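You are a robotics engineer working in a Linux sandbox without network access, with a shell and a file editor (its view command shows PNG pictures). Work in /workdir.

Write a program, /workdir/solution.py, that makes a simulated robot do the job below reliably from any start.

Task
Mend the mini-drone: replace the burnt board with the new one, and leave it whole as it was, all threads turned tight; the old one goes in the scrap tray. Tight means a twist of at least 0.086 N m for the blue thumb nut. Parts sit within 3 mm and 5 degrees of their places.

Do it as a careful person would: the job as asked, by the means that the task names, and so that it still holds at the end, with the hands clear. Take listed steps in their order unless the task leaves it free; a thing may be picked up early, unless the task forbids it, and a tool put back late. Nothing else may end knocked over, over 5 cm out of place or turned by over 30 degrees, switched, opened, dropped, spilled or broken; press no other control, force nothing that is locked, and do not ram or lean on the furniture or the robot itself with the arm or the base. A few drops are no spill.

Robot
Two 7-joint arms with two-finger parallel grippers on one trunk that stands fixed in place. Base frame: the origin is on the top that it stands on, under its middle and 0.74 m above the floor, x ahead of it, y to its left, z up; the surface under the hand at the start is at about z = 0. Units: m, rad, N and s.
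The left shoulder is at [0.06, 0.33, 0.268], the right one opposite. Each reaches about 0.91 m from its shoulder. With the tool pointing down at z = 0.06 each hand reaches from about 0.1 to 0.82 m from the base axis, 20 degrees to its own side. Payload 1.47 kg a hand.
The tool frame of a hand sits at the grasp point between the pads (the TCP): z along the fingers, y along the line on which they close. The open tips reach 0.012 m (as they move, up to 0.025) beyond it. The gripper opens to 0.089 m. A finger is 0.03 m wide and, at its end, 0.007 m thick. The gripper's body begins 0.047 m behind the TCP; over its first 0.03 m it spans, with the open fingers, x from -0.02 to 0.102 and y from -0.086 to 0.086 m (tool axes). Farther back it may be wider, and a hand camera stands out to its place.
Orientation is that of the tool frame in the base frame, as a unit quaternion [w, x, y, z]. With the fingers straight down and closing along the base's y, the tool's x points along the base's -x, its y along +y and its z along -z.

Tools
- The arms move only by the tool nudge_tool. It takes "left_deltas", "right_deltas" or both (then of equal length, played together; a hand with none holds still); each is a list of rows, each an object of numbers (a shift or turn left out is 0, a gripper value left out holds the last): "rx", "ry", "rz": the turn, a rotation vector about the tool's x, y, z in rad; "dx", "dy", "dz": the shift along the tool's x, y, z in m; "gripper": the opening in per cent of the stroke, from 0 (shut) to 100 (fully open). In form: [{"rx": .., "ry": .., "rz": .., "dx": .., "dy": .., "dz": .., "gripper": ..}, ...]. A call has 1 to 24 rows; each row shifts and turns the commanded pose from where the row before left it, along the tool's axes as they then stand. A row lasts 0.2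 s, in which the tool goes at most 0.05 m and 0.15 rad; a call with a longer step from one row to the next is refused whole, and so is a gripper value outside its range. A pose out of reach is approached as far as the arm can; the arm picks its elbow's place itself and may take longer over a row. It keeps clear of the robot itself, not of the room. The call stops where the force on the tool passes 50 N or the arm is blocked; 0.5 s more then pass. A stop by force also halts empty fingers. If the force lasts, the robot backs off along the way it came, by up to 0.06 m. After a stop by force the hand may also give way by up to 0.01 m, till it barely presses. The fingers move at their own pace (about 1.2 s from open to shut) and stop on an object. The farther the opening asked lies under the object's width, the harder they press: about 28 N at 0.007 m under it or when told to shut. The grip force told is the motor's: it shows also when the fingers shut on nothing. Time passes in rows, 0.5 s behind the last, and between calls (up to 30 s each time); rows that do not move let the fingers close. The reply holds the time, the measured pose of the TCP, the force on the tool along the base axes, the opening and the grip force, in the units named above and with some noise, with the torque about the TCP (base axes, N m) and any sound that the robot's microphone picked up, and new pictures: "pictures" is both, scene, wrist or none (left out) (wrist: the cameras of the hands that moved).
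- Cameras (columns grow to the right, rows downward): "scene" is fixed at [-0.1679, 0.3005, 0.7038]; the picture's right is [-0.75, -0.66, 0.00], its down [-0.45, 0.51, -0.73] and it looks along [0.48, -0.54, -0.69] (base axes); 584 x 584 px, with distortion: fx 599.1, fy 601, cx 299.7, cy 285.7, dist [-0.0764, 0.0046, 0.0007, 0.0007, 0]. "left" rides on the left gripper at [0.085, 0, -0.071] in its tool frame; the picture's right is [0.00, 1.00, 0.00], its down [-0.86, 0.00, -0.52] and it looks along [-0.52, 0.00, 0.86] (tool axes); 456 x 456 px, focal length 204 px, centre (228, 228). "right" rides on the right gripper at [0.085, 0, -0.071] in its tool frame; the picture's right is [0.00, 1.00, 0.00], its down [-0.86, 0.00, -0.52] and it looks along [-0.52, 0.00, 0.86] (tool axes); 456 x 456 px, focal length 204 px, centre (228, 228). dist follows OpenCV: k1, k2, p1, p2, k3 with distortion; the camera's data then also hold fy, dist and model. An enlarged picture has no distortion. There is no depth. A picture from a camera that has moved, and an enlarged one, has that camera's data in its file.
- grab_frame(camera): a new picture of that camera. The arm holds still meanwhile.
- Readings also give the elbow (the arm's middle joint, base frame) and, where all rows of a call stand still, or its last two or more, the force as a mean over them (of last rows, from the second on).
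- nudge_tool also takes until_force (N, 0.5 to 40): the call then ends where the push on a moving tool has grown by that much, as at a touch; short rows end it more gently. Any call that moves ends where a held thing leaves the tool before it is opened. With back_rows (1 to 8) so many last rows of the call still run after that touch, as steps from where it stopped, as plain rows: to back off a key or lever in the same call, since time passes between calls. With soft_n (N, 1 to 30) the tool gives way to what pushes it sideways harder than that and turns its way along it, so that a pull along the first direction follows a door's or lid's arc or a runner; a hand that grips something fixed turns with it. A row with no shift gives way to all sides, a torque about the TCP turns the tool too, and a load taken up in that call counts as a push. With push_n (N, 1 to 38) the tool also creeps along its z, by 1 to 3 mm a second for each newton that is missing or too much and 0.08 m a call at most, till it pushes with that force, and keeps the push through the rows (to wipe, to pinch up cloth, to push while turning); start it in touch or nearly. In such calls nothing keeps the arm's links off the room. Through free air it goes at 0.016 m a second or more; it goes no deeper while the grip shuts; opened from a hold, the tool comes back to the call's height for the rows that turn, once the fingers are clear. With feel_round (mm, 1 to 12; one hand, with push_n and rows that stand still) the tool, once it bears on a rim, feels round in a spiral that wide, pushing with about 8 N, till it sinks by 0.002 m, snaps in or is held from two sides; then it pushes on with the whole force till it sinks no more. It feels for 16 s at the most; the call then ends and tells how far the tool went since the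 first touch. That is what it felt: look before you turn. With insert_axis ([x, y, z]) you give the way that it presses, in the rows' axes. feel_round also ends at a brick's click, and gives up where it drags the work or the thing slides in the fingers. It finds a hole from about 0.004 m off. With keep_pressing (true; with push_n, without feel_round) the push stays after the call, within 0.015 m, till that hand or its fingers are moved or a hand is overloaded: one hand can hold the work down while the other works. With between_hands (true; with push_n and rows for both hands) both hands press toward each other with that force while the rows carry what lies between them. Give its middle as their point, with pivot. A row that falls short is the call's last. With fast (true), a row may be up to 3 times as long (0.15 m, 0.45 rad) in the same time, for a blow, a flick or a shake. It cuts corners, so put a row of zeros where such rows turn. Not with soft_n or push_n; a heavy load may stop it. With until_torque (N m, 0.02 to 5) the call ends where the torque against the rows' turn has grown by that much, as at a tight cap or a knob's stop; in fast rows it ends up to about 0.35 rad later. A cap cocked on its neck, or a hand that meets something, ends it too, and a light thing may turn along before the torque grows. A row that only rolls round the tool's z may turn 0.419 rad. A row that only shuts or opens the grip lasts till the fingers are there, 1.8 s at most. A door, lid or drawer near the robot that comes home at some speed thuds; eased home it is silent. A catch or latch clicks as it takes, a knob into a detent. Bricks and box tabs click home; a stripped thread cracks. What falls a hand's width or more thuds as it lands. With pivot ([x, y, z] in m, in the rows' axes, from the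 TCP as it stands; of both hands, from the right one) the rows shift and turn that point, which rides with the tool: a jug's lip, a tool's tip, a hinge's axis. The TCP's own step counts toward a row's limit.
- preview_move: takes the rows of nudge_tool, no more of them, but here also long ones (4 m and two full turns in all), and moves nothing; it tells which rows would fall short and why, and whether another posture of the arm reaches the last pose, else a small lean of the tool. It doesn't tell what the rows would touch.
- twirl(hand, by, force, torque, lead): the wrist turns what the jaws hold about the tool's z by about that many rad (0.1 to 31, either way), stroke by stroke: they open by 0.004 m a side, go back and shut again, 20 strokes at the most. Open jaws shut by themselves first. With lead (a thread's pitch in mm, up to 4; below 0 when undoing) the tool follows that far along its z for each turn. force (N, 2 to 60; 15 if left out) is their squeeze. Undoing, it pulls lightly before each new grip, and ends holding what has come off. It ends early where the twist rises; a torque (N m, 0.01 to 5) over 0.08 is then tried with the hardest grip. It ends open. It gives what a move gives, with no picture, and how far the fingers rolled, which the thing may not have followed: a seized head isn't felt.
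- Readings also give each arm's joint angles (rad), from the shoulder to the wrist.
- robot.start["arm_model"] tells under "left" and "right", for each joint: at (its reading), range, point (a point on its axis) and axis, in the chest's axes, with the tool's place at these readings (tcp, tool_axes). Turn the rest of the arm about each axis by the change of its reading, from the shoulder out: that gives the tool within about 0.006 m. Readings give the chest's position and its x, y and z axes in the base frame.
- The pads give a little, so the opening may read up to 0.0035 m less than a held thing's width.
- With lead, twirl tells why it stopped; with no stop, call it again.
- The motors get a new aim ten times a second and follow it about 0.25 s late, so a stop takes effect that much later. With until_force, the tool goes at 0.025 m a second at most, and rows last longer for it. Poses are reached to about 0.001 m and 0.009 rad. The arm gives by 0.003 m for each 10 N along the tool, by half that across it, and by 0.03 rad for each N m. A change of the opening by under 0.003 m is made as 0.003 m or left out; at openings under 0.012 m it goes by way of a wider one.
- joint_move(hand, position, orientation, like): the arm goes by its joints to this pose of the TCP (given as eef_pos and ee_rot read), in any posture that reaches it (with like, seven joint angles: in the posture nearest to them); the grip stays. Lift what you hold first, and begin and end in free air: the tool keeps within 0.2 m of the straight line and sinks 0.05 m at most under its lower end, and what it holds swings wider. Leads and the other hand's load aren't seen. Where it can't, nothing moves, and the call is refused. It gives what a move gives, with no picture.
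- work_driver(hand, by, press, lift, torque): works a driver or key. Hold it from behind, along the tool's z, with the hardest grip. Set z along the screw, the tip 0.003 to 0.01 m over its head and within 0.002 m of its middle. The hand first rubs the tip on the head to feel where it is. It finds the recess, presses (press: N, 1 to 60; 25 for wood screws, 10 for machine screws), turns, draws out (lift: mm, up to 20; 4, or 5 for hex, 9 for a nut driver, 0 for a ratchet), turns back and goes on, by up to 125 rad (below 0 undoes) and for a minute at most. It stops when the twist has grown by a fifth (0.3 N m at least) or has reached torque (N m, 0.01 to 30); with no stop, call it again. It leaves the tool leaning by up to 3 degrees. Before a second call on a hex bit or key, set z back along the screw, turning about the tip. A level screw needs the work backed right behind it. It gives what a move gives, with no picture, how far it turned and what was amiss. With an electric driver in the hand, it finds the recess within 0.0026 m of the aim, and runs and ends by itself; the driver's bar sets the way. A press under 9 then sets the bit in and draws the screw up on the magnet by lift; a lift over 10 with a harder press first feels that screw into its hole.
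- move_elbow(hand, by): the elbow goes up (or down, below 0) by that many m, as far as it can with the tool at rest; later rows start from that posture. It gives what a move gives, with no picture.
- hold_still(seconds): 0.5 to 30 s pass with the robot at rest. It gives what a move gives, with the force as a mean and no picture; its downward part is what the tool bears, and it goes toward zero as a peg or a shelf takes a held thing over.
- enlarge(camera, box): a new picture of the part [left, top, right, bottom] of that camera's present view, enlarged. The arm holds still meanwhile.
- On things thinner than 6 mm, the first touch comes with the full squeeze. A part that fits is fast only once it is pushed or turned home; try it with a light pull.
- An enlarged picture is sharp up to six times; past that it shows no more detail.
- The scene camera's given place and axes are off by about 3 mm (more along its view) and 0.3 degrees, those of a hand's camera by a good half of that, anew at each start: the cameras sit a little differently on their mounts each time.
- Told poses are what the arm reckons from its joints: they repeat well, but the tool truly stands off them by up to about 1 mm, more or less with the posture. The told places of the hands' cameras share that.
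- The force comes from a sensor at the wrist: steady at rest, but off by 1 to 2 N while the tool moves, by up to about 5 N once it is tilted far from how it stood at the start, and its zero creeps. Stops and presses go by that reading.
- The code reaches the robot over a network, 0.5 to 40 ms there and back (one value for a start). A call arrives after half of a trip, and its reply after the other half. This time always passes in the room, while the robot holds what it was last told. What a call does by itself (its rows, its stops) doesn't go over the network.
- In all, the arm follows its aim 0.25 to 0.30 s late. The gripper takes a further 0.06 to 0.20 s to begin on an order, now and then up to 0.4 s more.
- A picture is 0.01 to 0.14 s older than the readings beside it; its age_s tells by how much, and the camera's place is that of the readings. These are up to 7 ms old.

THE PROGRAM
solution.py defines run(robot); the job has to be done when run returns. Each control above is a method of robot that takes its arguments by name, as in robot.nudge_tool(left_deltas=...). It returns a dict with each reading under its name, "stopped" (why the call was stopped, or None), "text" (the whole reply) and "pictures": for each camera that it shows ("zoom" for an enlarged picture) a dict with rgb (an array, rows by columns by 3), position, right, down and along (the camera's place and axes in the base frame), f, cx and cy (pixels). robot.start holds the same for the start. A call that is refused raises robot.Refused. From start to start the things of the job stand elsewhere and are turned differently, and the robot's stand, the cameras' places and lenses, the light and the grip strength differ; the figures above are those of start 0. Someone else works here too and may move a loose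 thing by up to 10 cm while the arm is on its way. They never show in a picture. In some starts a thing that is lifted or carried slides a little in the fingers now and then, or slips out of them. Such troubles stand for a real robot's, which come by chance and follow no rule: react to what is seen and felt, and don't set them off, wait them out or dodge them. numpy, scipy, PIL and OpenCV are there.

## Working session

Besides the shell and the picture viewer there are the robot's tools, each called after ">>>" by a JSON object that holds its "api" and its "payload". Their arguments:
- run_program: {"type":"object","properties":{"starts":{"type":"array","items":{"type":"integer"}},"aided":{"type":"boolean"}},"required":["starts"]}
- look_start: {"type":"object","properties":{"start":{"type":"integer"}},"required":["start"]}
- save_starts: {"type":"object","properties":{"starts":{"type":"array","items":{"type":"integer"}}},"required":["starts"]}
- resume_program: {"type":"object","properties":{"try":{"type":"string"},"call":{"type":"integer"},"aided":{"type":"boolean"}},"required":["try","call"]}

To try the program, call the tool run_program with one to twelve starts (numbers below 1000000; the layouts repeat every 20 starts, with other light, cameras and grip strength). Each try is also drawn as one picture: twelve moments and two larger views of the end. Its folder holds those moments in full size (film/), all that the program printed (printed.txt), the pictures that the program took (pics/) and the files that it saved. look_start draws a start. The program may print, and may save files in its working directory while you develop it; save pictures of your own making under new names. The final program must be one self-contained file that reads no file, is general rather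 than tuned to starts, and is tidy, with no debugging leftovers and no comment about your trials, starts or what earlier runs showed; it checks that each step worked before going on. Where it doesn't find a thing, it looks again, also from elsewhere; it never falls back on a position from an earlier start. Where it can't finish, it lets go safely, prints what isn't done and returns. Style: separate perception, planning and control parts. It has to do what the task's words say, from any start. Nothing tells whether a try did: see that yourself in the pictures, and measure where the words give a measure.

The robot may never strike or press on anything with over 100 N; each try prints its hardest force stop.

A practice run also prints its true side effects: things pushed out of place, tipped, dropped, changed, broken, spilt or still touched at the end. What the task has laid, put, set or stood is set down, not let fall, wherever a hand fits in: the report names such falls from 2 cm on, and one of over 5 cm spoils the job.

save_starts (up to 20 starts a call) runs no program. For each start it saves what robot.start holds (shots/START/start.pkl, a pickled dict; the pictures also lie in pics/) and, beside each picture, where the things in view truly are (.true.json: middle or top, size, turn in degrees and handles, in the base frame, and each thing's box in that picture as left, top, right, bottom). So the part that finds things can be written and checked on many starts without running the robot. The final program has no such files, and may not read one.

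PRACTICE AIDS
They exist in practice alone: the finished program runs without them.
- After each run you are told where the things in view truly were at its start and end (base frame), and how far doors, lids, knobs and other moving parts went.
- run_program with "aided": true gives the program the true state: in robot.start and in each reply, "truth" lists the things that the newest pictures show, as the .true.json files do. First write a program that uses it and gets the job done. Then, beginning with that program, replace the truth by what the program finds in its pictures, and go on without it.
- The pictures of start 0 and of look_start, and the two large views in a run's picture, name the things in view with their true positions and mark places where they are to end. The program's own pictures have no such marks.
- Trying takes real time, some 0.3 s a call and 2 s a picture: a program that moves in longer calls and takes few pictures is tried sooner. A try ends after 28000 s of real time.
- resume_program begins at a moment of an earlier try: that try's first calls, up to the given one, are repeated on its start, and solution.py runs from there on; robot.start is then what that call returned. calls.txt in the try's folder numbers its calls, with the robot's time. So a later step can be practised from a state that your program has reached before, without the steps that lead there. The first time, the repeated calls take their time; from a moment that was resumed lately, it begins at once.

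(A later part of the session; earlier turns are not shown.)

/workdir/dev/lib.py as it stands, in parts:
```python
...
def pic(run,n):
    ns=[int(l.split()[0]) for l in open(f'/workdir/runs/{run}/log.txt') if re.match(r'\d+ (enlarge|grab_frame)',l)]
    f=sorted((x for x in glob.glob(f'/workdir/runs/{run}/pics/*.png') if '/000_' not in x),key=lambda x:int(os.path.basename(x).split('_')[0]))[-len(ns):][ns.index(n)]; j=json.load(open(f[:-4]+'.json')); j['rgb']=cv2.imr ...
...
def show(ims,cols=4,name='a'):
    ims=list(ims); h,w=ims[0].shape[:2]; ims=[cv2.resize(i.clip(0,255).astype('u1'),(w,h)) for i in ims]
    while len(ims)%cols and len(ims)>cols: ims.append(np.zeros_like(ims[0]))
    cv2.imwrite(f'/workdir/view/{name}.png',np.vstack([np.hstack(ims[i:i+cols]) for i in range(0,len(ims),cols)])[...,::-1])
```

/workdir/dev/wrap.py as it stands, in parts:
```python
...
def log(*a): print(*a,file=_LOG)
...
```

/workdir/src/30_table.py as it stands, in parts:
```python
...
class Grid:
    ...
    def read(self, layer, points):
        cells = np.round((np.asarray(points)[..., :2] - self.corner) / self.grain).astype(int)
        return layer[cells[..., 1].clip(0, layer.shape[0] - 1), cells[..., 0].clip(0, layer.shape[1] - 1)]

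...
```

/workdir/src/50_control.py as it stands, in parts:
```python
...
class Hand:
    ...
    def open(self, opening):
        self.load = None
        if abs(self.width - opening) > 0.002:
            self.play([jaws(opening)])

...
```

```bash
cd /workdir && cat > dev/ctx.sh <<'EOF'
#!/bin/sh
# ctx.sh RUN 'message regex' BEFORE [truth regex] [AFTER] [COLS]: log before the first such message
sed 's/stops so far: [0-9]*, the hardest at [0-9]* N//; s/; the commanded pose is now the measured one//; s/ T \[[^]]*\]//; s/np.float64//' runs/$1/log.txt | grep -v ' preview [0-9]* ok' | awk -v keep="${4:-NONE}" '/^ +truth/{ if($0 !~ keep) next; if(last[$2 $3 $4]==$0) next; last[$2 $3 $4]=$0 } {print}' | grep -m1 -B$3 -A${5:-0} "$2" | cut -c1-${6:-170}
EOF
chmod +x dev/ctx.sh; for s in 0 2 10; do echo == $s; dev/ctx.sh 019_start$s 'missed the new' 12 'new board' 0; done; echo; dev/ctx.sh 019_start0 'missed the new' 0 'new board' 32
```

```text
== 0
    fit board 2 from [352.2 -87.3 -4.0] y20.1 t17.0 to [352.7 -87.1 -0.4] y21.2 t1.2 0.7 
201 nudge 1 [52]  t=338.6 [0.3521, -0.0872, 0.1163] q7 0.916 w 0.0461 F [-0.08, -0.11, 0.13] 
202 nudge 24   t=343.9 [0.3519, -0.088, 0.0815] q7 -1.773 w 0.0461 F [0.2, -0.1, 0.2] 
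203 nudge 3   t=345.1 [0.352, -0.088, 0.0818] q7 -1.773 w 0.0461 F [0.1, -0.09, 0.13] 
    go [-0.8, -1.0, 0.4, -0.2, -0.2, 0.1]
204 enlarge {'camera': 'left', 'box': [189, 187, 265, 263]}
    fit board 1 from [352.8 -87.0 0.0] y21.1 t0.0 to [353.1 -87.0 0.0] y21.4 t0.0 0.97 
205 nudge 7   t=347.1 [0.3527, -0.0869, 0.0375] q7 -1.761 w 0.0461 F [0.14, -0.24, 0.07] 
    go [-0.4, 0.1, -0.1, -0.1, 0.0, -0.0]
206 nudge 8  {'until_force': 3.0} t=349.2 [0.3527, -0.0874, 0.0258] q7 -1.756 w 0.0461 F [0.1, -0.3, 0.3] 
    held_as [-0.5993  0.     25.7982] 0.1
207 nudge 1 [0]  t=350.8 [0.3527, -0.0875, 0.0259] q7 -1.756 w 0.0 F [0.1, -0.23, 0.18] 
##### put on the new board: the fingers missed the new board
== 2
    fit board 1 from [176.0 -166.0 2.0] y-60.0 t0.0 to [176.2 -166.3 2.0] y-64.2 t0.0 0.8 
    fit board 2 from [176.2 -166.3 2.0] y-64.2 t0.0 to [176.0 -166.2 0.3] y-64.3 t0.5 0.92 
201 nudge 1 [52]  t=333.9 [0.1758, -0.1655, 0.1157] q7 0.707 w 0.0456 F [0.66, 0.11, 0.0] 
202 nudge 8   t=336.1 [0.176, -0.166, 0.0817] q7 0.419 w 0.0456 F [0.85, -0.01, -0.18] 
    go [-0.0, 0.2, 0.3, -0.0, 0.1, 0.1]
203 enlarge {'camera': 'left', 'box': [189, 185, 266, 262]}
    fit board 1 from [176.0 -166.2 0.0] y-64.3 t0.0 to [175.8 -166.2 -0.0] y-64.3 t0.0 0.95 
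204 nudge 7   t=338.1 [0.1762, -0.1657, 0.0377] q7 0.469 w 0.0456 F [0.94, -0.07, -0.21] 
    go [0.4, 0.5, 0.1, 0.1, 0.1, 0.0]
205 nudge 8  {'until_force': 3.0} t=340.2 [0.1761, -0.166, 0.0264] q7 0.483 w 0.0456 F [0.8, 0.0, -0.3] 
    held_as [ 0.2037  0.     26.399 ] -0.2
206 nudge 1 [0]  t=341.6 [0.1761, -0.1661, 0.0265] q7 0.483 w 0.0 F [0.87, 0.02, -0.2] 
##### put on the new board: the fingers missed the new board
== 10
    fit board 1 from [104.8 60.2 2.0] y10.0 t0.0 to [104.5 60.5 2.0] y7.1 t0.0 0.92 
    fit board 2 from [104.5 60.5 2.0] y7.1 t0.0 to [103.7 59.6 -0.4] y7.1 t0.4 0.97 
202 nudge 1 [52]  t=342.1 [0.1444, 0.0996, 0.1161] q7 2.059 w 0.0461 F [-0.2, -0.45, 0.33] 
203 nudge 16   t=345.8 [0.1044, 0.0599, 0.0808] q7 1.607 w 0.0461 F [-0.13, -0.29, 0.26] 
    go [0.7, 0.3, -0.6, 0.2, 0.1, -0.1]
204 enlarge {'camera': 'left', 'box': [189, 186, 266, 263]}
    fit board 1 from [103.7 59.6 0.0] y7.1 t0.0 to [103.9 59.7 0.0] y7.2 t0.0 0.87 
205 nudge 6   t=347.6 [0.1041, 0.0598, 0.0373] q7 1.593 w 0.0461 F [-0.26, -0.39, 0.14] 
    go [0.2, 0.1, -0.3, 0.1, 0.0, -0.1]
206 nudge 8  {'until_force': 3.0} t=349.8 [0.1042, 0.0591, 0.0266] q7 1.587 w 0.0461 F [-0.4, -0.1, 0.6] 
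    held_as [-0.271   0.     26.6012] 0.0
207 nudge 1 [0]  t=351.1 [0.1042, 0.0593, 0.0264] q7 1.578 w 0.0 F [-0.27, 0.0, 0.49] 
##### put on the new board: the fingers missed the new board

##### put on the new board: the fingers missed the new board
208 nudge 1 [9]  t=351.9 [0.3527, -0.0875, 0.0259] q7 -1.756 w 0.008 F [0.1, -0.24, 0.16] 
209 nudge 11   t=354.7 [0.3529, -0.0869, 0.1353] q7 -1.78 w 0.008 F [0.0, 0.0, -0.2] 
211 nudge 7   t=356.7 [0.4088, -0.0657, 0.1144] q7 -1.908 w 0.008 F [0.28, -0.27, 0.08] 
    go [-0.2, -0.5, -0.1, -0.1, -0.1, -0.0]
212 enlarge {'camera': 'left', 'box': [177, 90, 278, 191]}
      truth new board [0.392, -0.146, 0.005] 109.0 0 [0.0, 0.009]
213 nudge 7   t=358.7 [0.3528, -0.0875, 0.114] q7 -1.785 w 0.008 F [-0.02, -0.17, 0.15] 
    go [-0.3, -0.5, -0.5, -0.1, -0.1, -0.1]
214 enlarge {'camera': 'left', 'box': [184, 164, 270, 250]}
215 nudge 1 [100]  t=360.9 [0.3528, -0.0875, 0.114] q7 -1.785 w 0.0887 F [0.09, -0.13, 0.13] 
216 nudge 15   t=364.5 [0.2993, -0.05, 0.3303] q7 -0.576 w 0.0887 F [-0.01, 0.0, 0.16] 
    go [-0.7, 0.0, 0.3, -0.2, 0.0, 0.1]
217 grab_frame {'camera': 'left'}
218 nudge 16   t=368.3 [0.3297, -0.0803, 0.3302] q7 0.993 w 0.0887 F [0.03, -0.05, 0.03] 
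    go [-0.3, -0.3, 0.2, -0.1, -0.1, 0.0]
219 grab_frame {'camera': 'left'}
    survey ('[204.0 -110.0 33.0] y-165.0 t0.0', '[228.4 -300.5 12.0] y86.6 t0.0', '[230.4 58.9 8.0] y93.8 t0.0')
    candidates ['[391.5 -146.0 2.0] y15.0 t0.0', '[204.0 -92.0 2.0] y-15.0 t0.0', '[204.0 -125.0 2.0] y-135.0 t0.0']
221 nudge 13   t=377.2 [0.3313, -0.146, 0.1166] q7 1.094 w 0.0887 F [0.16, -0.37, -0.12] 
    go [-0.2, -0.2, 0.1, -0.1, -0.1, 0.0]
222 enlarge {'camera': 'left', 'box': [175, 89, 277, 191]}
223 nudge 7   t=379.2 [0.3912, -0.146, 0.1167] q7 1.0 w 0.0887 F [0.17, -0.16, 0.05] 
    go [-0.3, 0.0, 0.2, -0.1, -0.0, 0.1]
224 enlarge {'camera': 'left', 'box': [184, 163, 270, 249]}
    fit board 1 from [392.5 -146.2 2.0] y20.0 t0.0 to [392.3 -146.1 2.0] y19.2 t0.0 0.88 
    fit board 2 from [392.3 -146.1 2.0] y19.2 t0.0 to [392.2 -146.1 0.2] y19.2 t0.4 0.94 
226 nudge 1 [52]  t=381.2 [0.3913, -0.146, 0.1167] q7 1.0 w 0.0464 F [0.11, -0.08, 0.05] 
227 nudge 24   t=386.6 [0.3914, -0.1463, 0.0809] q7 -1.588 w 0.0464 F [0.1, -0.1, 0.0] 
228 nudge 3   t=387.7 [0.3914, -0.1462, 0.0811] q7 -1.588 w 0.0464 F [0.04, -0.05, 0.03] 
    go [-0.8, -0.1, -0.3, -0.2, -0.0, -0.1]
229 enlarge {'camera': 'left', 'box': [188, 186, 265, 263]}
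    fit board 1 from [392.2 -146.1 0.0] y19.2 t0.0 to [392.0 -146.2 0.0] y19.2 t0.0 0.96 
```

```bash
cd /workdir && for s in 4 14; do echo == $s; dev/ctx.sh 019_start$s 'no free place' 16 'canopy' 0; done; echo == 7;  dev/ctx.sh 019_start7 'has shifted' 30 'canopy' 0
```

```text
== 4
    go [0.3, 0.5, 0.0, 0.1, 0.1, 0.0]
272 enlarge {'camera': 'left', 'box': [159, 154, 294, 289]}
    fit canopy 1 from [330.4 54.0 0.0] y92.4 t0.0 to [330.1 53.4 -0.0] y92.2 t0.0 0.87 
273 nudge 7   t=433.8 [0.3304, 0.0415, 0.0457] q7 -0.497 w 0.0584 F [0.27, 0.64, 0.29] 
    go [-0.2, 0.4, 0.1, -0.0, 0.1, 0.0]
274 nudge 12  {'until_force': 3.0} t=436.8 [0.3301, 0.0471, 0.028] q7 -0.496 w 0.0584 F [0.6, 0.9, 0.4] 
    held_as [ 2.2603  0.     28.6083] -17.2
275 nudge 1 [0]  t=438.7 [0.3296, 0.0467, 0.0281] q7 -0.499 w 0.0448 F [0.53, 1.13, 0.31] 
276 enlarge {'camera': 'left', 'box': [133, 173, 320, 360]}
    fit canopy 1 from [329.7 53.1 0.1] y92.0 t0.1 to [329.3 53.6 -0.2] y92.1 t0.4 0.93 
    check_grip (0.0, array([ 2.2603,  0.    , 28.6083]), (-17.2))
277 nudge 7   t=440.7 [0.3304, 0.0349, 0.0667] q7 -0.499 w 0.0448 F [0.4, 0.8, 0.2] 
278 enlarge {'camera': 'left', 'box': [134, 174, 320, 360]}
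      truth drone canopy [0.33, 0.041, 0.049] -178.0 0 [0.039, 0.059]
    fit canopy 1 from [329.9 41.9 38.2] y92.1 t0.3 to [329.9 42.0 38.1] y92.1 t0.3 0.95 
    check_grip (0.05, array([ 2.2603,  0.    , 28.6083]), (-17.2))
##### put on the canopy: there is no free place on the table
== 14
232 enlarge {'camera': 'left', 'box': [160, 156, 294, 290]}
    fit canopy 1 from [475.5 198.0 0.0] y-177.4 t0.0 to [474.0 197.0 -0.0] y-176.7 t0.0 0.69 
233 nudge 7   t=382.7 [0.4611, 0.1965, 0.0456] q7 -2.236 w 0.0584 F [0.64, 1.03, -1.08] 
    go [-0.7, 0.2, -0.0, -0.2, 0.0, -0.0]
234 nudge 13  {'until_force': 3.0} t=385.8 [0.4669, 0.1974, 0.0283] q7 -2.183 w 0.0584 F [0.8, 1.2, -1.1] 
    held_as [ 1.6333 -0.     29.1281] -17.3
235 nudge 1 [0]  t=387.7 [0.4671, 0.1973, 0.0285] q7 -2.183 w 0.0448 F [0.84, 1.05, -0.96] 
236 enlarge {'camera': 'left', 'box': [135, 175, 321, 361]}
      truth drone canopy [0.475, 0.198, 0.01] -87.0 0 [0.0, 0.02]
    fit canopy 1 from [474.2 197.8 0.6] y-176.7 t0.0 to [474.2 197.8 0.6] y-176.7 t0.0 0.0 
    check_grip (inf, array([ 1.6333, -0.    , 29.1281]), (-17.3))
237 nudge 6   t=389.5 [0.4552, 0.1958, 0.0668] q7 -2.297 w 0.0448 F [0.8, 1.1, -1.7] 
238 enlarge {'camera': 'left', 'box': [135, 175, 321, 361]}
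      truth drone canopy [0.463, 0.196, 0.048] -87.0 0 [0.038, 0.058]
    fit canopy 1 from [462.5 196.7 38.7] y-176.7 t0.1 to [463.3 196.5 37.8] y-176.6 t0.0 0.81 
    check_grip (0.0, array([ 1.6333, -0.    , 29.1281]), (-17.3))
##### put on the canopy: there is no free place on the table
== 7
232 enlarge {'camera': 'left', 'box': [160, 154, 295, 289]}
    fit canopy 1 from [456.5 115.7 0.0] y-98.4 t0.0 to [456.1 115.5 -0.0] y-98.4 t0.0 0.93 
233 nudge 6   t=388.8 [0.4557, 0.1157, 0.0478] q7 -1.159 w 0.0585 F [0.15, 0.9, 0.13] 
    go [-0.4, 0.2, 0.3, -0.1, 0.0, 0.1]
234 nudge 13  {'until_force': 3.0} t=391.9 [0.456, 0.1155, 0.0296] q7 -1.147 w 0.0585 F [-0.1, 0.9, 0.4] 
    held_as [ 0.0327 -0.     29.602 ] -0.2
235 nudge 1 [0]  t=393.8 [0.4561, 0.1155, 0.0298] q7 -1.145 w 0.0449 F [-0.18, 0.88, 0.57] 
236 enlarge {'camera': 'left', 'box': [134, 173, 320, 359]}
      truth drone canopy [0.457, 0.114, 0.01] -9.0 0 [0.0, 0.02]
    fit canopy 1 from [456.5 115.4 0.2] y-98.3 t0.3 to [456.4 116.1 -0.3] y-98.4 t0.2 0.91 
    check_grip (0.0, array([ 0.0327, -0.    , 29.602 ]), (-0.2))
237 nudge 7   t=395.8 [0.4558, 0.1157, 0.0704] q7 -1.173 w 0.0449 F [0.3, 1.0, -0.1] 
238 enlarge {'camera': 'left', 'box': [135, 174, 320, 359]}
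      truth drone canopy [0.456, 0.114, 0.051] -9.0 0 [0.041, 0.061]
    fit canopy 1 from [455.8 116.4 40.1] y-98.4 t0.2 to [455.8 116.4 40.0] y-98.3 t0.2 0.92 
    check_grip (0.04, array([ 0.0327, -0.    , 29.602 ]), (-0.2))
240 nudge 19   t=400.2 [0.3298, -0.1218, 0.1483] q7 -2.117 w 0.0449 F [0.08, 0.74, 0.31] 
    go [0.4, -0.3, 0.4, 0.1, -0.1, 0.1]
241 enlarge {'camera': 'left', 'box': [149, 61, 306, 218]}
      truth drone canopy [0.329, -0.123, 0.124] -98.0 0 [0.114, 0.134]
    fit board 1 from [269.9 -112.9 33.4] y170.0 t0.0 to [269.7 -112.7 33.4] y171.7 t0.0 0.94 
    fit board 1 from [269.7 -112.7 33.4] y171.7 t0.0 to [269.6 -112.7 33.8] y171.7 t0.0 0.96 
    fit board 1 from [269.6 -112.7 33.0] y171.7 t0.0 to [269.7 -112.7 33.0] y171.7 t0.0 0.92 
    fit plate 1 from [269.7 -112.7 33.0] y171.7 t0.0 to [269.3 -113.0 33.0] y171.5 t0.0 0.87 
242 nudge 9   t=403.2 [0.2695, -0.113, 0.0988] q7 -2.005 w 0.0449 F [0.28, 0.91, 0.26] 
    go [0.2, -0.0, 0.2, 0.1, -0.0, 0.0]
243 enlarge {'camera': 'left', 'box': [135, 174, 320, 359]}
      truth drone canopy [0.269, -0.114, 0.074] -99.0 0 [0.064, 0.084]
    fit canopy 1 from [270.8 -112.5 68.9] y171.4 t0.2 to [271.3 -112.1 68.3] y171.5 t2.7 0.42 
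    check_grip (inf, array([ 0.0327, -0.    , 29.602 ]), (-0.2))
##### put on the canopy: the canopy has shifted in the fingers
```

```bash
cd /workdir && grep -c survey runs/019_start{4,7,14}/log.txt; echo == 2; dev/ctx.sh 019_start2 "canopy doesn't go" 58 'canopy|ducted' 0
```

```text
runs/019_start4/log.txt:2
runs/019_start7/log.txt:2
runs/019_start14/log.txt:2
== 2
    fit board 1 from [353.2 -102.0 33.2] y-170.0 t0.0 to [353.5 -101.7 33.2] y-170.0 t0.0 0.97 
    fit board 1 from [353.5 -101.7 33.2] y-170.0 t0.0 to [353.5 -101.7 33.5] y-170.0 t0.0 0.97 
    fit board 1 from [353.5 -101.7 33.0] y-170.0 t0.0 to [353.4 -101.7 33.0] y-170.0 t0.0 0.97 
    fit plate 1 from [353.4 -101.7 33.0] y-170.0 t0.0 to [353.9 -103.5 33.0] y-173.7 t0.0 0.83 
293 nudge 9   t=460.4 [0.3537, -0.1039, 0.0979] q7 1.45 w 0.0448 F [0.82, -0.09, -0.53] 
    go [-0.4, -0.4, -0.5, -0.1, -0.1, -0.1]
294 enlarge {'camera': 'left', 'box': [135, 175, 319, 359]}
      truth drone canopy [0.353, -0.104, 0.079] -83.0 0 [0.069, 0.089]
    fit canopy 1 from [352.8 -103.7 68.0] y-173.5 t0.3 to [353.1 -103.6 68.3] y-173.5 t0.1 0.9 
    check_grip (0.11, array([-0.2375, -0.    , 29.4016]), (0.1))
295 nudge 6   t=462.1 [0.3541, -0.1038, 0.0936] q7 1.454 w 0.0448 F [0.68, 0.06, -0.48] 
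    go [-0.0, -0.3, 0.2, -0.0, -0.1, 0.0]
296 nudge 24  {'until_force': 3.0} t=463.7 [0.3542, -0.104, 0.09] q7 1.459 w 0.0448 F [0.5, 0.3, 0.3] stopped in row 5 (left hand): the force on the tool changed by as mu
    lower 27.6
297 nudge 22  {'until_force': 6} t=465.1 [0.3545, -0.1044, 0.0898] q7 1.464 w 0.0448 F [0.2, 0.2, 0.5] stopped in row 4 (left hand): the force on the tool changed by as m
298 nudge 7   t=467.0 [0.3538, -0.1035, 0.0982] q7 1.442 w 0.0448 F [0.67, -0.14, -0.62] 
    go [-0.3, -0.0, -0.2, -0.1, -0.0, -0.1]
299 enlarge {'camera': 'left', 'box': [135, 175, 319, 359]}
      truth drone canopy [0.353, -0.104, 0.079] -84.0 0 [0.069, 0.089]
    fit canopy 1 from [352.8 -103.2 68.3] y-173.9 t0.4 to [353.1 -103.1 68.6] y-174.0 t0.3 0.92 
    check_grip (0.13, array([-0.2375, -0.    , 29.4016]), (0.1))
300 nudge 6   t=468.8 [0.3554, -0.1032, 0.0934] q7 1.443 w 0.0448 F [0.49, -0.1, -0.6] 
    go [0.4, 0.2, -0.0, 0.1, 0.0, -0.0]
301 nudge 24  {'until_force': 3.0} t=470.3 [0.3553, -0.1038, 0.0897] q7 1.449 w 0.0448 F [0.5, 0.3, 0.6] stopped in row 5 (left hand): the force on the tool changed by as
    lower 27.3
302 nudge 21  {'until_force': 6} t=471.6 [0.3551, -0.1039, 0.0898] q7 1.443 w 0.0448 F [0.7, 0.1, 0.7] stopped in row 4 (left hand): the force on the tool changed by as m
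303 nudge 7   t=473.6 [0.3549, -0.1035, 0.0979] q7 1.433 w 0.0448 F [0.56, 0.03, -0.63] 
    go [0.8, -0.0, -0.5, 0.2, -0.0, -0.1]
304 enlarge {'camera': 'left', 'box': [135, 175, 319, 359]}
      truth drone canopy [0.354, -0.104, 0.079] -84.0 0 [0.068, 0.089]
    fit canopy 1 from [353.8 -103.3 68.1] y-173.8 t0.4 to [354.2 -103.2 68.4] y-173.9 t0.2 0.89 
    check_grip (0.12, array([-0.2375, -0.    , 29.4016]), (0.1))
305 nudge 6   t=475.4 [0.3532, -0.1039, 0.0933] q7 1.449 w 0.0448 F [0.59, 0.07, -0.44] 
    go [-0.0, -0.3, -0.1, -0.0, -0.1, -0.0]
306 nudge 24  {'until_force': 3.0} t=477.0 [0.353, -0.1043, 0.0899] q7 1.452 w 0.0448 F [0.4, 0.1, 0.6] stopped in row 6 (left hand): the force on the tool changed by as 
    lower 27.5
307 nudge 21  {'until_force': 6} t=478.4 [0.3532, -0.1044, 0.0897] q7 1.457 w 0.0448 F [0.5, 0.1, 0.2] stopped in row 4 (left hand): the force on the tool changed by as m
308 nudge 7   t=480.3 [0.3539, -0.1036, 0.0981] q7 1.433 w 0.0448 F [0.43, 0.03, -0.76] 
    go [-0.2, -0.1, -0.3, -0.1, -0.0, -0.1]
309 enlarge {'camera': 'left', 'box': [135, 175, 319, 359]}
    fit canopy 1 from [352.7 -103.3 68.4] y-173.8 t0.3 to [353.1 -103.2 68.7] y-173.8 t0.1 0.89 
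    check_grip (0.11, array([-0.2375, -0.    , 29.4016]), (0.1))
310 nudge 5   t=481.9 [0.3541, -0.1039, 0.0937] q7 1.438 w 0.0448 F [0.59, 0.06, -0.61] 
    go [-0.1, 0.4, 0.3, -0.0, 0.1, 0.1]
311 nudge 24  {'until_force': 3.0} t=483.5 [0.3544, -0.1047, 0.09] q7 1.443 w 0.0448 F [0.6, 0.4, 0.3] stopped in row 5 (left hand): the force on the tool changed by as m
    lower 27.6
312 nudge 22  {'until_force': 6} t=484.9 [0.3544, -0.1052, 0.0898] q7 1.452 w 0.0448 F [0.5, 0.0, 0.2] stopped in row 4 (left hand): the force on the tool changed by as m
313 nudge 6   t=486.6 [0.3538, -0.1036, 0.0981] q7 1.438 w 0.0448 F [0.64, -0.12, -0.72] 
    go [-0.3, -0.1, -0.3, -0.1, -0.0, -0.1]
314 enlarge {'camera': 'left', 'box': [135, 175, 319, 359]}
    fit canopy 1 from [353.0 -103.2 68.2] y-173.7 t0.2 to [353.4 -103.1 68.5] y-173.7 t0.4 0.89 
    check_grip (0.13, array([-0.2375, -0.    , 29.4016]), (0.1))
315 nudge 6   t=488.4 [0.3541, -0.1027, 0.0933] q7 1.442 w 0.0448 F [0.69, 0.04, -0.55] 
    go [0.1, -0.1, -0.1, 0.0, -0.0, -0.0]
316 nudge 24  {'until_force': 3.0} t=490.0 [0.3543, -0.1025, 0.0896] q7 1.447 w 0.0448 F [0.7, 0.4, 0.4] stopped in row 5 (left hand): the force on the tool changed by as
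    lower 27.2
317 nudge 21  {'until_force': 6} t=491.3 [0.3539, -0.1023, 0.0894] q7 1.447 w 0.0448 F [0.8, 0.3, -0.3] stopped in row 4 (left hand): the force on the tool changed by as 
318 nudge 6   t=493.0 [0.3536, -0.1023, 0.1297] q7 1.389 w 0.0448 F [0.5, 0.0, -0.8] 
##### put on the canopy: the canopy doesn't go onto its seat
```

```bash
cd /workdir && cat > dev/t1.py <<'EOF'
exec(open('/workdir/dev/lib.py').read())
ims=[pic('019_start14',236)['rgb'],pic('019_start14',238)['rgb'],pic('019_start7',238)['rgb'],pic('019_start7',243)['rgb']]
show(ims,4)
EOF
python dev/t1.py
```

```text
(no output)
```

View /workdir/view/a.png

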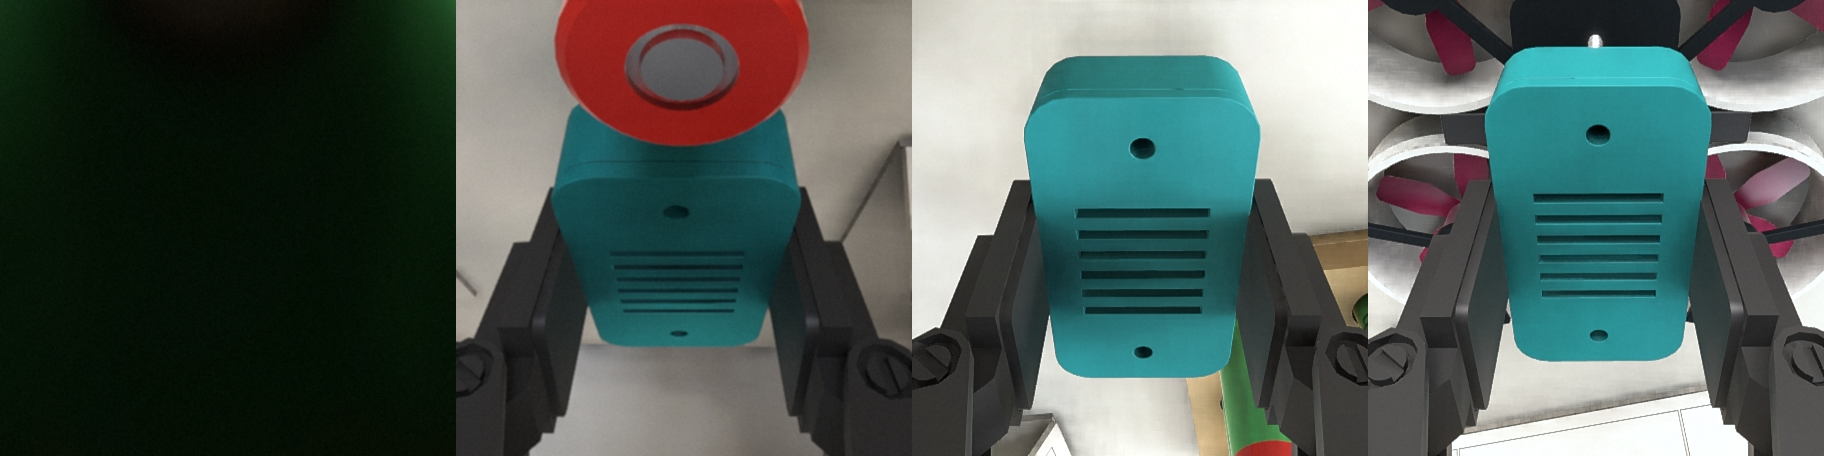

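```bash
cd /workdir && for s in 0 1 2 3 5 18; do echo "== $s"; grep 'truth ducted\|#####' runs/019_start$s/log.txt | awk '{ if ($1=="truth") { k=$4 $5 $7; if (k!=l) printf "%s%s %s | ", $4,$5,$7; l=k } else { $1=""; print substr($0,1,50) } }'; done
```

```text
== 0
[0.204,-0.113, -78.0 |  done: look over the table
[0.204,-0.111, -78.0 |  done: take off the first nut
[0.204,-0.113, -77.0 |  done: take off the second nut
[0.204,-0.112, -77.0 |  done: take off the canopy
 done: scrap the burnt board
 put on the new board: the fingers missed the new 
 done: put on the new board
[0.204,-0.111, -77.0 |  done: put on the canopy
 done: put on the first nut
[0.204,-0.112, -77.0 |  done: put on the second nut
 done: tighten the first nut
[0.205,-0.112, -77.0 |  done: tighten the second nut
[0.218,-0.109, -74.0 |  done: inspect the drone
 calls 461 wall 2333
== 1
[0.184,-0.179, -92.0 |  done: look over the table
[0.185,-0.177, -90.0 |  done: take off the first nut
[0.186,-0.178, -89.0 | [0.185,-0.178, -89.0 |  done: take off the second nut
 done: take off the canopy
[0.185,-0.177, -89.0 |  done: scrap the burnt board
[0.186,-0.177, -89.0 |  done: put on the new board
 done: put on the canopy
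[0.187,-0.177, -89.0 |  done: put on the first nut
[0.187,-0.177, -90.0 |  done: put on the second nut
 done: tighten the first nut
[0.187,-0.177, -89.0 |  done: tighten the second nut
[0.2,-0.171, -87.0 |  done: inspect the drone
 calls 448 wall 2332
== 2
[0.352,-0.105, -82.0 |  done: look over the table
[0.352,-0.103, -81.0 |  done: take off the first nut
[0.353,-0.103, -80.0 |  done: take off the second nut
 done: take off the canopy
[0.352,-0.102, -80.0 |  done: scrap the burnt board
 put on the new board: the fingers missed the new 
 done: put on the new board
 put on the canopy: the canopy doesn't go onto its
 done: put on the canopy
[0.353,-0.102, -80.0 |  done: put on the first nut
 done: put on the second nut
 done: tighten the first nut
[0.363,-0.101, -91.0 |  tighten the second nut: the second nut isn't wher
 done: tighten the second nut
[0.373,-0.082, -90.0 |  done: inspect the drone
 calls 559 wall 2754
== 3
[0.237,-0.117, -91.0 |  look over the table: the pictures of the canopy d
 done: look over the table
[0.238,-0.115, -88.0 |  done: take off the first nut
[0.237,-0.116, -87.0 | [0.237,-0.115, -87.0 |  done: take off the second nut
 done: take off the canopy
 done: scrap the burnt board
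 done: put on the new board
 done: put on the canopy
 done: put on the first nut
 done: put on the second nut
 done: tighten the first nut
[0.237,-0.116, -86.0 |  done: tighten the second nut
[0.247,-0.117, -81.0 |  done: inspect the drone
 calls 460 wall 2251
== 5
[0.211,-0.162, -98.0 |  look over the table: the pictures of the canopy d
 done: look over the table
[0.211,-0.161, -97.0 | [0.211,-0.16, -97.0 |  done: take off the first nut
[0.21,-0.161, -95.0 |  done: take off the second nut
 done: take off the canopy
[0.21,-0.16, -95.0 |  done: scrap the burnt board
[0.21,-0.161, -95.0 |  done: put on the new board
[0.209,-0.161, -95.0 | [0.21,-0.161, -95.0 | [0.208,-0.161, -95.0 |  put on the canopy: the canopy doesn't sit in its 
[0.208,-0.16, -95.0 |  put on the canopy: the canopy doesn't go onto its
[0.208,-0.161, -95.0 |  done: put on the canopy
 done: put on the first nut
[0.208,-0.162, -96.0 |  done: put on the second nut
 done: tighten the first nut
[0.208,-0.162, -95.0 |  done: tighten the second nut
 inspect the drone: the arm didn't get through: ou
 inspect the drone: the arm didn't get through: ou
 inspect the drone: the arm didn't get through: ou
 inspect the drone: the arm didn't get through: ou
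 inspect the drone: the arm didn't get through: ou
 inspect the drone: the arm didn't get through: ou
 inspect the drone: the arm didn't get through: ou
 inspect the drone: the arm didn't get through: ou
 not done: inspect the drone
 calls 632 wall 2606
== 18
[0.281,-0.118, -97.0 |  done: look over the table
[0.281,-0.117, -95.0 |  done: take off the first nut
[0.282,-0.118, -93.0 |  done: take off the second nut
[0.282,-0.119, -93.0 |  done: take off the canopy
[0.281,-0.118, -93.0 |  done: scrap the burnt board
[0.282,-0.118, -93.0 |  done: put on the new board
 done: put on the canopy
[0.282,-0.118, -94.0 |  done: put on the first nut
[0.283,-0.118, -94.0 |  done: put on the second nut
 done: tighten the first nut
[0.283,-0.118, -93.0 |  done: tighten the second nut
[0.296,-0.117, -92.0 |  done: inspect the drone
 calls 463 wall 2287
```

```bash
cd /workdir && dev/ctx.sh 019_start2 "second nut isn't where" 26 'ducted' 0 260 | sed 's/stopped in row/stop/; s/(left hand): the force on the tool changed by as much as asked//'; echo; dev/ctx.sh 019_start0 "done: tighten the second" 14 'ducted' 10 330
```

```text
443 nudge 1 [0]  t=697.4 [0.3314, -0.1014, 0.0813] q7 1.154 w 0.0159 F [0.99, 0.33, -0.11]  [0.3222, -0.1982, 0.0526] [-1.5, -1.9, 9.4]
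444 nudge 24  {'until_torque': 0.11} t=702.7 [0.3317, -0.101, 0.0812] q7 0.517 w 0.0159 F [2.3, 2.2, 0.1]  [0.3222, -0.1982, 0.0526] [-1.3, -2.0, 9.0]
    meets False
445 nudge 7 [29]  t=705.1 [0.3313, -0.102, 0.0819] q7 2.639 w 0.026 F [0.8, -0.8, -0.5]  [0.3221, -0.1982, 0.0525] [-1.2, -2.8, 10.7]
446 nudge 1 [0]  t=706.4 [0.3316, -0.1018, 0.0812] q7 2.637 w 0.0156 F [1.41, -0.47, 0.08]  [0.322, -0.1981, 0.0525] [-1.1, -2.5, 10.5]
447 nudge 24  {'until_torque': 0.09} t=711.8 [0.332, -0.1016, 0.0805] q7 -1.899 w 0.0156 F [2.2, 3.2, 1.7]  [0.322, -0.1981, 0.0525] [-1.3, -2.5, 10.1]
448 nudge 1   t=712.5 [0.332, -0.1016, 0.0806] q7 -1.899 w 0.0156 F [2.5, 2.2, -0.3]  [0.322, -0.1981, 0.0525] [-1.2, -2.3, 10.2]
    stroke (False, 0.0)
449 nudge 13 [29]  t=716.1 [0.3307, -0.1022, 0.0811] q7 2.419 w 0.0256 F [0.4, -0.7, -0.5]  [0.322, -0.1983, 0.0524] [-1.4, -2.5, 9.9]
450 nudge 1 [0]  t=717.2 [0.3309, -0.1022, 0.0809] q7 2.421 w 0.0156 F [1.27, -0.74, -0.34]  [0.3218, -0.1982, 0.0523] [-1.6, -2.5, 9.7]
451 nudge 24  {'until_torque': 0.09} t=719.2 [0.3312, -0.1017, 0.0808] q7 1.44 w 0.0156 F [1.0, -0.6, 0.0] stop 7 (left hand): the torque grew by the amount asked [0.3221, -0.1983, 0.0523] [-1.2, -2.9, 9.7]
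452 nudge 1   t=720.0 [0.3312, -0.1017, 0.0808] q7 1.442 w 0.0156 F [0.9, -0.8, -0.3]  [0.322, -0.1983, 0.0523] [-1.1, -2.7, 9.3]
    stroke (True, 0.0)
453 nudge 5 [29]  t=721.8 [0.331, -0.1012, 0.0809] q7 2.745 w 0.0256 F [1.1, -0.6, -0.2]  [0.3221, -0.1983, 0.0523] [-1.1, -2.9, 9.5]
454 twirl 0  {'hand': 'left', 'by': 1.5, 'force': 60, 'torque': 0.15, 'lead': 0.7} t=736.8 [0.3324, -0.1023, 0.0811] q7 2.555 w 0.0248 F [1.1, -0.73, -0.44] fingers rolled: 0.803 | strokes: 2 | stopped: the twist at the wrist rose to the torque asked for [0.32
455 nudge 1 [0]  t=738.1 [0.3325, -0.1023, 0.0811] q7 2.555 w 0.0156 F [1.12, -0.8, -0.41]  [0.3228, -0.198, 0.0516] [-0.9, -2.4, 10.1]
456 nudge 24  {'until_torque': 0.11} t=739.0 [0.3324, -0.1023, 0.0811] q7 2.539 w 0.0156 F [1.2, -0.9, -0.4] stop 3 (left hand): the torque grew by the amount asked [0.3229, -0.1979, 0.0516] [-1.2, -2.3, 10.1]
    meets True
457 nudge 2 [29]  t=740.4 [0.3324, -0.1024, 0.0809] q7 2.847 w 0.0256 F [0.6, -0.6, -0.3]  [0.3229, -0.1979, 0.0516] [-0.9, -2.3, 10.0]
458 nudge 4   t=741.7 [0.3326, -0.1024, 0.1362] q7 2.793 w 0.0256 F [0.6, -0.7, -0.5]  [0.3229, -0.1979, 0.0516] [-0.8, -2.1, 10.0]
##### done: tighten the first nut
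460 nudge 8   t=743.9 [0.3849, -0.0953, 0.1396] q7 2.752 w 0.0256 F [1.01, -0.57, -0.45]  [0.3229, -0.1979, 0.0516] [-1.0, -2.5, 10.1]
    go [0.4, 1.0, 0.1, 0.1, 0.3, 0.0]
461 enlarge {'camera': 'left', 'box': [188, 186, 264, 262]}
      truth ducted frame [0.363, -0.101, 0.03] -91.0 0 [0.0, 0.061]
    fit thumb nut 1 from [384.5 -96.3 57.0] y-170.0 t0.0 to [384.1 -96.8 57.0] y-170.0 t0.0 0.0 
##### tighten the second nut: the second nut isn't where it was

430 nudge 1   t=726.1 [0.2421, -0.1035, 0.0815] q7 -2.149 w 0.0156 F [4.1, -5.2, -0.1]  [0.2814, -0.1818, 0.0521] [-5.2, 2.7, 10.3]
    stroke (False, 0.56)
431 nudge 14 [29]  t=730.5 [0.2386, -0.1018, 0.0813] q7 2.353 w 0.0257 F [0.0, -0.2, -0.2]  [0.2832, -0.1829, 0.0518] [-2.7, 0.1, 9.9]
432 nudge 1 [0]  t=731.8 [0.241, -0.1033, 0.0823] q7 2.349 w 0.016 F [2.63, -3.12, -0.23]  [0.2826, -0.1825, 0.0515] [-4.7, 1.4, 12.3]
433 nudge 24  {'until_torque': 0.09} t=736.6 [0.2426, -0.1024, 0.0816] q7 -0.911 w 0.0156 F [0.4, 0.3, 0.6] stopped in row 19 (left hand): the torque grew by the amount asked [0.2821, -0.1833, 0.0514] [-4.3, -1.1, 9.4]
434 nudge 1   t=737.4 [0.2426, -0.1024, 0.0816] q7 -0.911 w 0.0156 F [0.2, 0.7, 2.4]  [0.2821, -0.1833, 0.0514] [-4.5, -1.6, 9.7]
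    stroke (True, 0.2)
435 nudge 11 [29]  t=740.6 [0.2426, -0.1029, 0.0809] q7 2.442 w 0.0257 F [0.1, -0.2, -0.2]  [0.2838, -0.1838, 0.0505] [-1.3, -3.5, 9.3]
436 twirl 0  {'hand': 'left', 'by': 1.5, 'force': 60, 'torque': 0.15, 'lead': 0.7} t=755.1 [0.2453, -0.1021, 0.0814] q7 1.988 w 0.0248 F [-0.1, -0.51, -0.16] fingers rolled: 0.297 | strokes: 2 | stopped: the twist at the wrist rose to the torque asked for [0.2832, -0.1832, 0.049] [-2.0, -2.1, 10.6]
437 nudge 1 [0]  t=756.2 [0.2454, -0.1021, 0.0814] q7 1.988 w 0.0156 F [0.11, -0.58, -0.14]  [0.2832, -0.1831, 0.049] [-2.0, -2.0, 10.7]
438 nudge 24  {'until_torque': 0.11} t=757.2 [0.2457, -0.1019, 0.0814] q7 1.969 w 0.0156 F [0.5, -0.5, -0.1] stopped in row 3 (left hand): the torque grew by the amount asked [0.2831, -0.183, 0.0489] [-1.8, -1.7, 10.1]
    meets True
439 nudge 4 [29]  t=759.1 [0.2455, -0.1021, 0.0815] q7 2.789 w 0.0257 F [0.0, -0.4, -0.4]  [0.2831, -0.183, 0.0488] [-1.6, -1.7, 10.3]
440 nudge 4   t=760.4 [0.2455, -0.1025, 0.137] q7 2.691 w 0.0257 F [-0.1, -0.4, -0.3]  [0.2831, -0.183, 0.0488] [-1.5, -1.7, 10.1]
##### done: tighten the second nut
441 nudge 10   t=763.0 [0.2045, 0.0577, 0.1826] q7 2.302 w 0.0257 F [-0.31, -0.06, -0.12]  [0.2831, -0.183, 0.0487] [-1.8, -1.9, 9.8]
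    go [-0.5, -1.0, -0.4, -0.1, -0.2, -0.1]
442 nudge 0   t=764.7 [0.2045, 0.0577, 0.1826] q7 2.302 w 0.0257 F [-0.1, -0.4, -0.2] right joints allow a turn about the tool's z of: [2.443, -5.236] [0.2828, -0.1833, 0.163] [-0.5, -0.2, -0.1]
443 joint 0  {'hand': 'right', 'position': [0.298, -0.33, 0.87]} t=767.1 [0.2044, 0.0576, 0.1826] q7 2.302 w 0.0257 F [-0.1, -0.4, -0.2] 
445 nudge 12   t=770.1 [0.1602, -0.1515, 0.1531] q7 2.244 w 0.0257 F [-0.04, -0.66, -0.24] 
    go [0.4, -0.7, 0.1, 0.1, -0.2, 0.0]
446 enlarge {'camera': 'left', 'box': [148, 62, 305, 219]}
      truth ducted frame [0.218, -0.109, 0.03] -74.0 0 [0.0, 0.061]
447 nudge 7   t=772.1 [0.2047, -0.1115, 0.1528] q7 2.046 w 0.0257 F [0.02, -0.23, -0.1] 
    go [-0.3, -0.2, -0.2, -0.1, -0.0, -0.0]
```

```bash
cd /workdir && cat > dev/tl.sh <<'EOF'
#!/bin/sh
# tl.sh RUN FROMMSG TOMSG : tightening log with both hands
awk -v a="$2" -v b="$3" '$0~a{p=1} p{print} p&&$0~b{exit}' runs/$1/log.txt | grep -v 'truth\|preview\|enlarge\| go \| fit \| nudge 1 ' | sed "s/stops so far: [0-9]*, the hardest at [0-9]* N//; s/; the commanded pose is now the measured one//; s/stopped in row \([0-9]*\) ([a-z]* hand): the [a-z]* [a-z ]*/STOP\1 /; s/ t=[0-9.]*//; s/ w 0.0[0-9]*//; s/{'until_torque'/{ut/; s/{'hand.*'lead': 0.7}//; s/nudge //; s/the twist at the wrist rose to the torque asked for/rose/; s/right joints allow.*of: [^]]*\]//; s/0\.\([0-9]\)/.\1/g" | cut -c1-230
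EOF
chmod +x dev/tl.sh; dev/tl.sh 019_start2 'done: put on the second' 'meets False' | grep -v stroke
```

```text
##### done: put on the second nut
393 8   [.3178, -.0539, .153] q7 .152 F [.81, -.42, -.37] T [.07, .18, -.01] 
395 7   [.3537, -.1021, .1531] q7 .295 F [1.08, -.44, -.11] T [.03, .13, .0] 
397 10   [.3536, .0682, .1834] q7 -.164 F [.89, -.29, -.13] T [.11, .15, -.01] 
398 joint 0  {'hand': 'right', 'position': [.32214065640036943, -.19765604897207328, .17818380725121793]} [.3537, .0682, .1834] q7 -.164 F [1.1, -.4, -.1] T [.05, .17, -.01]  [.3217, -.1977, .1782] [-.4, -.3, -.7]
399 0  {'until_force': 8} [.3536, .0681, .1834] q7 -.164 F [1.2, -.6, -.3] T [.09, .18, -.02]  [.3215, -.1982, .083] [-.6, -.1, -.6]
400 0  {'until_force': 3} [.3536, .0681, .1834] q7 -.164 F [1.1, -.4, -.2] T [.05, .16, -.02]  | STOP19 ; the commanded pose now lies on the row's line, as far along as the tool got [.3224, -.198, .0585] [.3, -1.0, .1]
401 0  {'push_n': 10, 'keep_pressing': True, 'insert_axis': [.6051864057360395, -.0, .7960837985490559]} [.3536, .0681, .1835] q7 -.164 F [1.07, -.56, -.24] T [.08, .16, -.02]  [.3229, -.1979, .0581] [-3.2, -1.8, 12.1]
403 21   [.323, -.1071, .1406] q7 2.862 F [.89, -.66, -.26] T [.1, .12, -.01]  [.3229, -.1979, .0581] [-2.0, -1.6, 8.9]
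405 6   [.3236, -.1068, .0986] q7 2.927 F [1.08, -.82, -.13] T [.1, .15, -.01]  [.3229, -.1979, .0581] [-1.9, -1.7, 9.1]
406 10  {'until_force': 3.0} [.324, -.1071, .0847] q7 2.944 F [.9, -.4, .2] T [.06, .14, .0]  [.3229, -.1979, .0581] [-2.1, -1.4, 9.3]
    roll_room [.09399999999999986, 5.52]
411 14  {ut: .09} [.3274, -.1049, .084] q7 .309 F [1.3, 2.8, .4] T [.21, .14, .01] STOP10 [.3224, -.1989, .0566] [-1.4, -3.6, 6.3]
413 8 [29]  [.3261, -.1066, .0848] q7 2.601 F [.7, -.4, .1] T [.06, .1, -.02]  [.3227, -.1988, .0563] [-2.2, -1.3, 9.4]
415 14  {ut: .09} [.3274, -.1061, .0843] q7 -2.019 F [1.7, 1.2, 2.5] T [.2, .04, .0]  [.3234, -.1994, .0562] [-2.3, -4.5, 9.4]
417 13 [29]  [.3262, -.1066, .0849] q7 2.506 F [.9, -.7, -.4] T [.11, .14, -.01]  [.3229, -.1988, .0555] [-2.1, -3.5, 9.3]
419 14  {ut: .09} [.3279, -.1063, .0838] q7 -2.131 F [2.0, 1.5, 1.9] T [.17, .09, .0]  [.3232, -.1998, .0553] [-2.4, -5.1, 9.4]
421 14 [29]  [.3266, -.1068, .0835] q7 2.508 F [.9, -.9, -.2] T [.12, .15, -.01]  [.3228, -.1983, .0544] [-1.9, -2.2, 1.2]
423 14  {ut: .09} [.3267, -.1065, .0823] q7 -2.143 F [.8, -.4, -.3] T [.12, .14, .01]  [.3228, -.1988, .0557] [-1.9, -3.9, 9.1]
425 14 [29]  [.3269, -.1061, .0832] q7 2.494 F [.8, -.7, -.1] T [.1, .12, .0]  [.3224, -.1982, .0542] [-2.4, -3.3, 1.2]
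427 14  {ut: .09} [.3279, -.1059, .0825] q7 -2.14 F [2.3, .5, 1.0] T [.14, .15, -.01]  [.3227, -.1988, .0551] [-2.1, -4.7, 1.5]
429 14 [29]  [.3267, -.1069, .0831] q7 2.51 F [.7, -.6, -.2] T [.08, .1, -.01]  [.3226, -.1983, .0544] [-2.1, -2.2, 1.3]
431 14  {ut: .09} [.3275, -.1066, .0817] q7 -2.142 F [2.4, .1, .0] T [.12, .14, .0]  [.3229, -.1995, .0549] [-2.0, -4.4, 1.5]
433 14 [29]  [.3273, -.1067, .0819] q7 2.51 F [1.1, -.7, -.5] T [.12, .15, .0]  [.3229, -.1987, .054] [-2.4, -3.6, 1.4]
435 24  {ut: .09} [.3271, -.1063, .0812] q7 -2.142 F [1.8, 2.2, .6] T [.08, .18, .0]  [.3227, -.1994, .0544] [-2.1, -4.0, 1.3]
437 14 [29]  [.3257, -.1067, .0815] q7 2.519 F [.7, -.4, .1] T [.06, .11, -.01]  [.3225, -.1983, .053] [-2.4, -3.6, 1.6]
439 24  {ut: .09} [.3302, -.1023, .081] q7 1.093 F [.0, .9, .2] T [.18, .13, -.01] STOP10 [.3232, -.1999, .0531] [-1.3, -4.9, 12.0]
441 6 [29]  [.3303, -.1026, .0812] q7 2.676 F [1.1, -.8, -.3] T [.13, .13, .0]  [.3233, -.1986, .053] [-.8, -2.4, 1.2]
444 24  {ut: .11} [.3317, -.101, .0812] q7 .517 F [2.3, 2.2, .1] T [.06, .16, .02]  [.3222, -.1982, .0526] [-1.3, -2.0, 9.0]
    meets False
```

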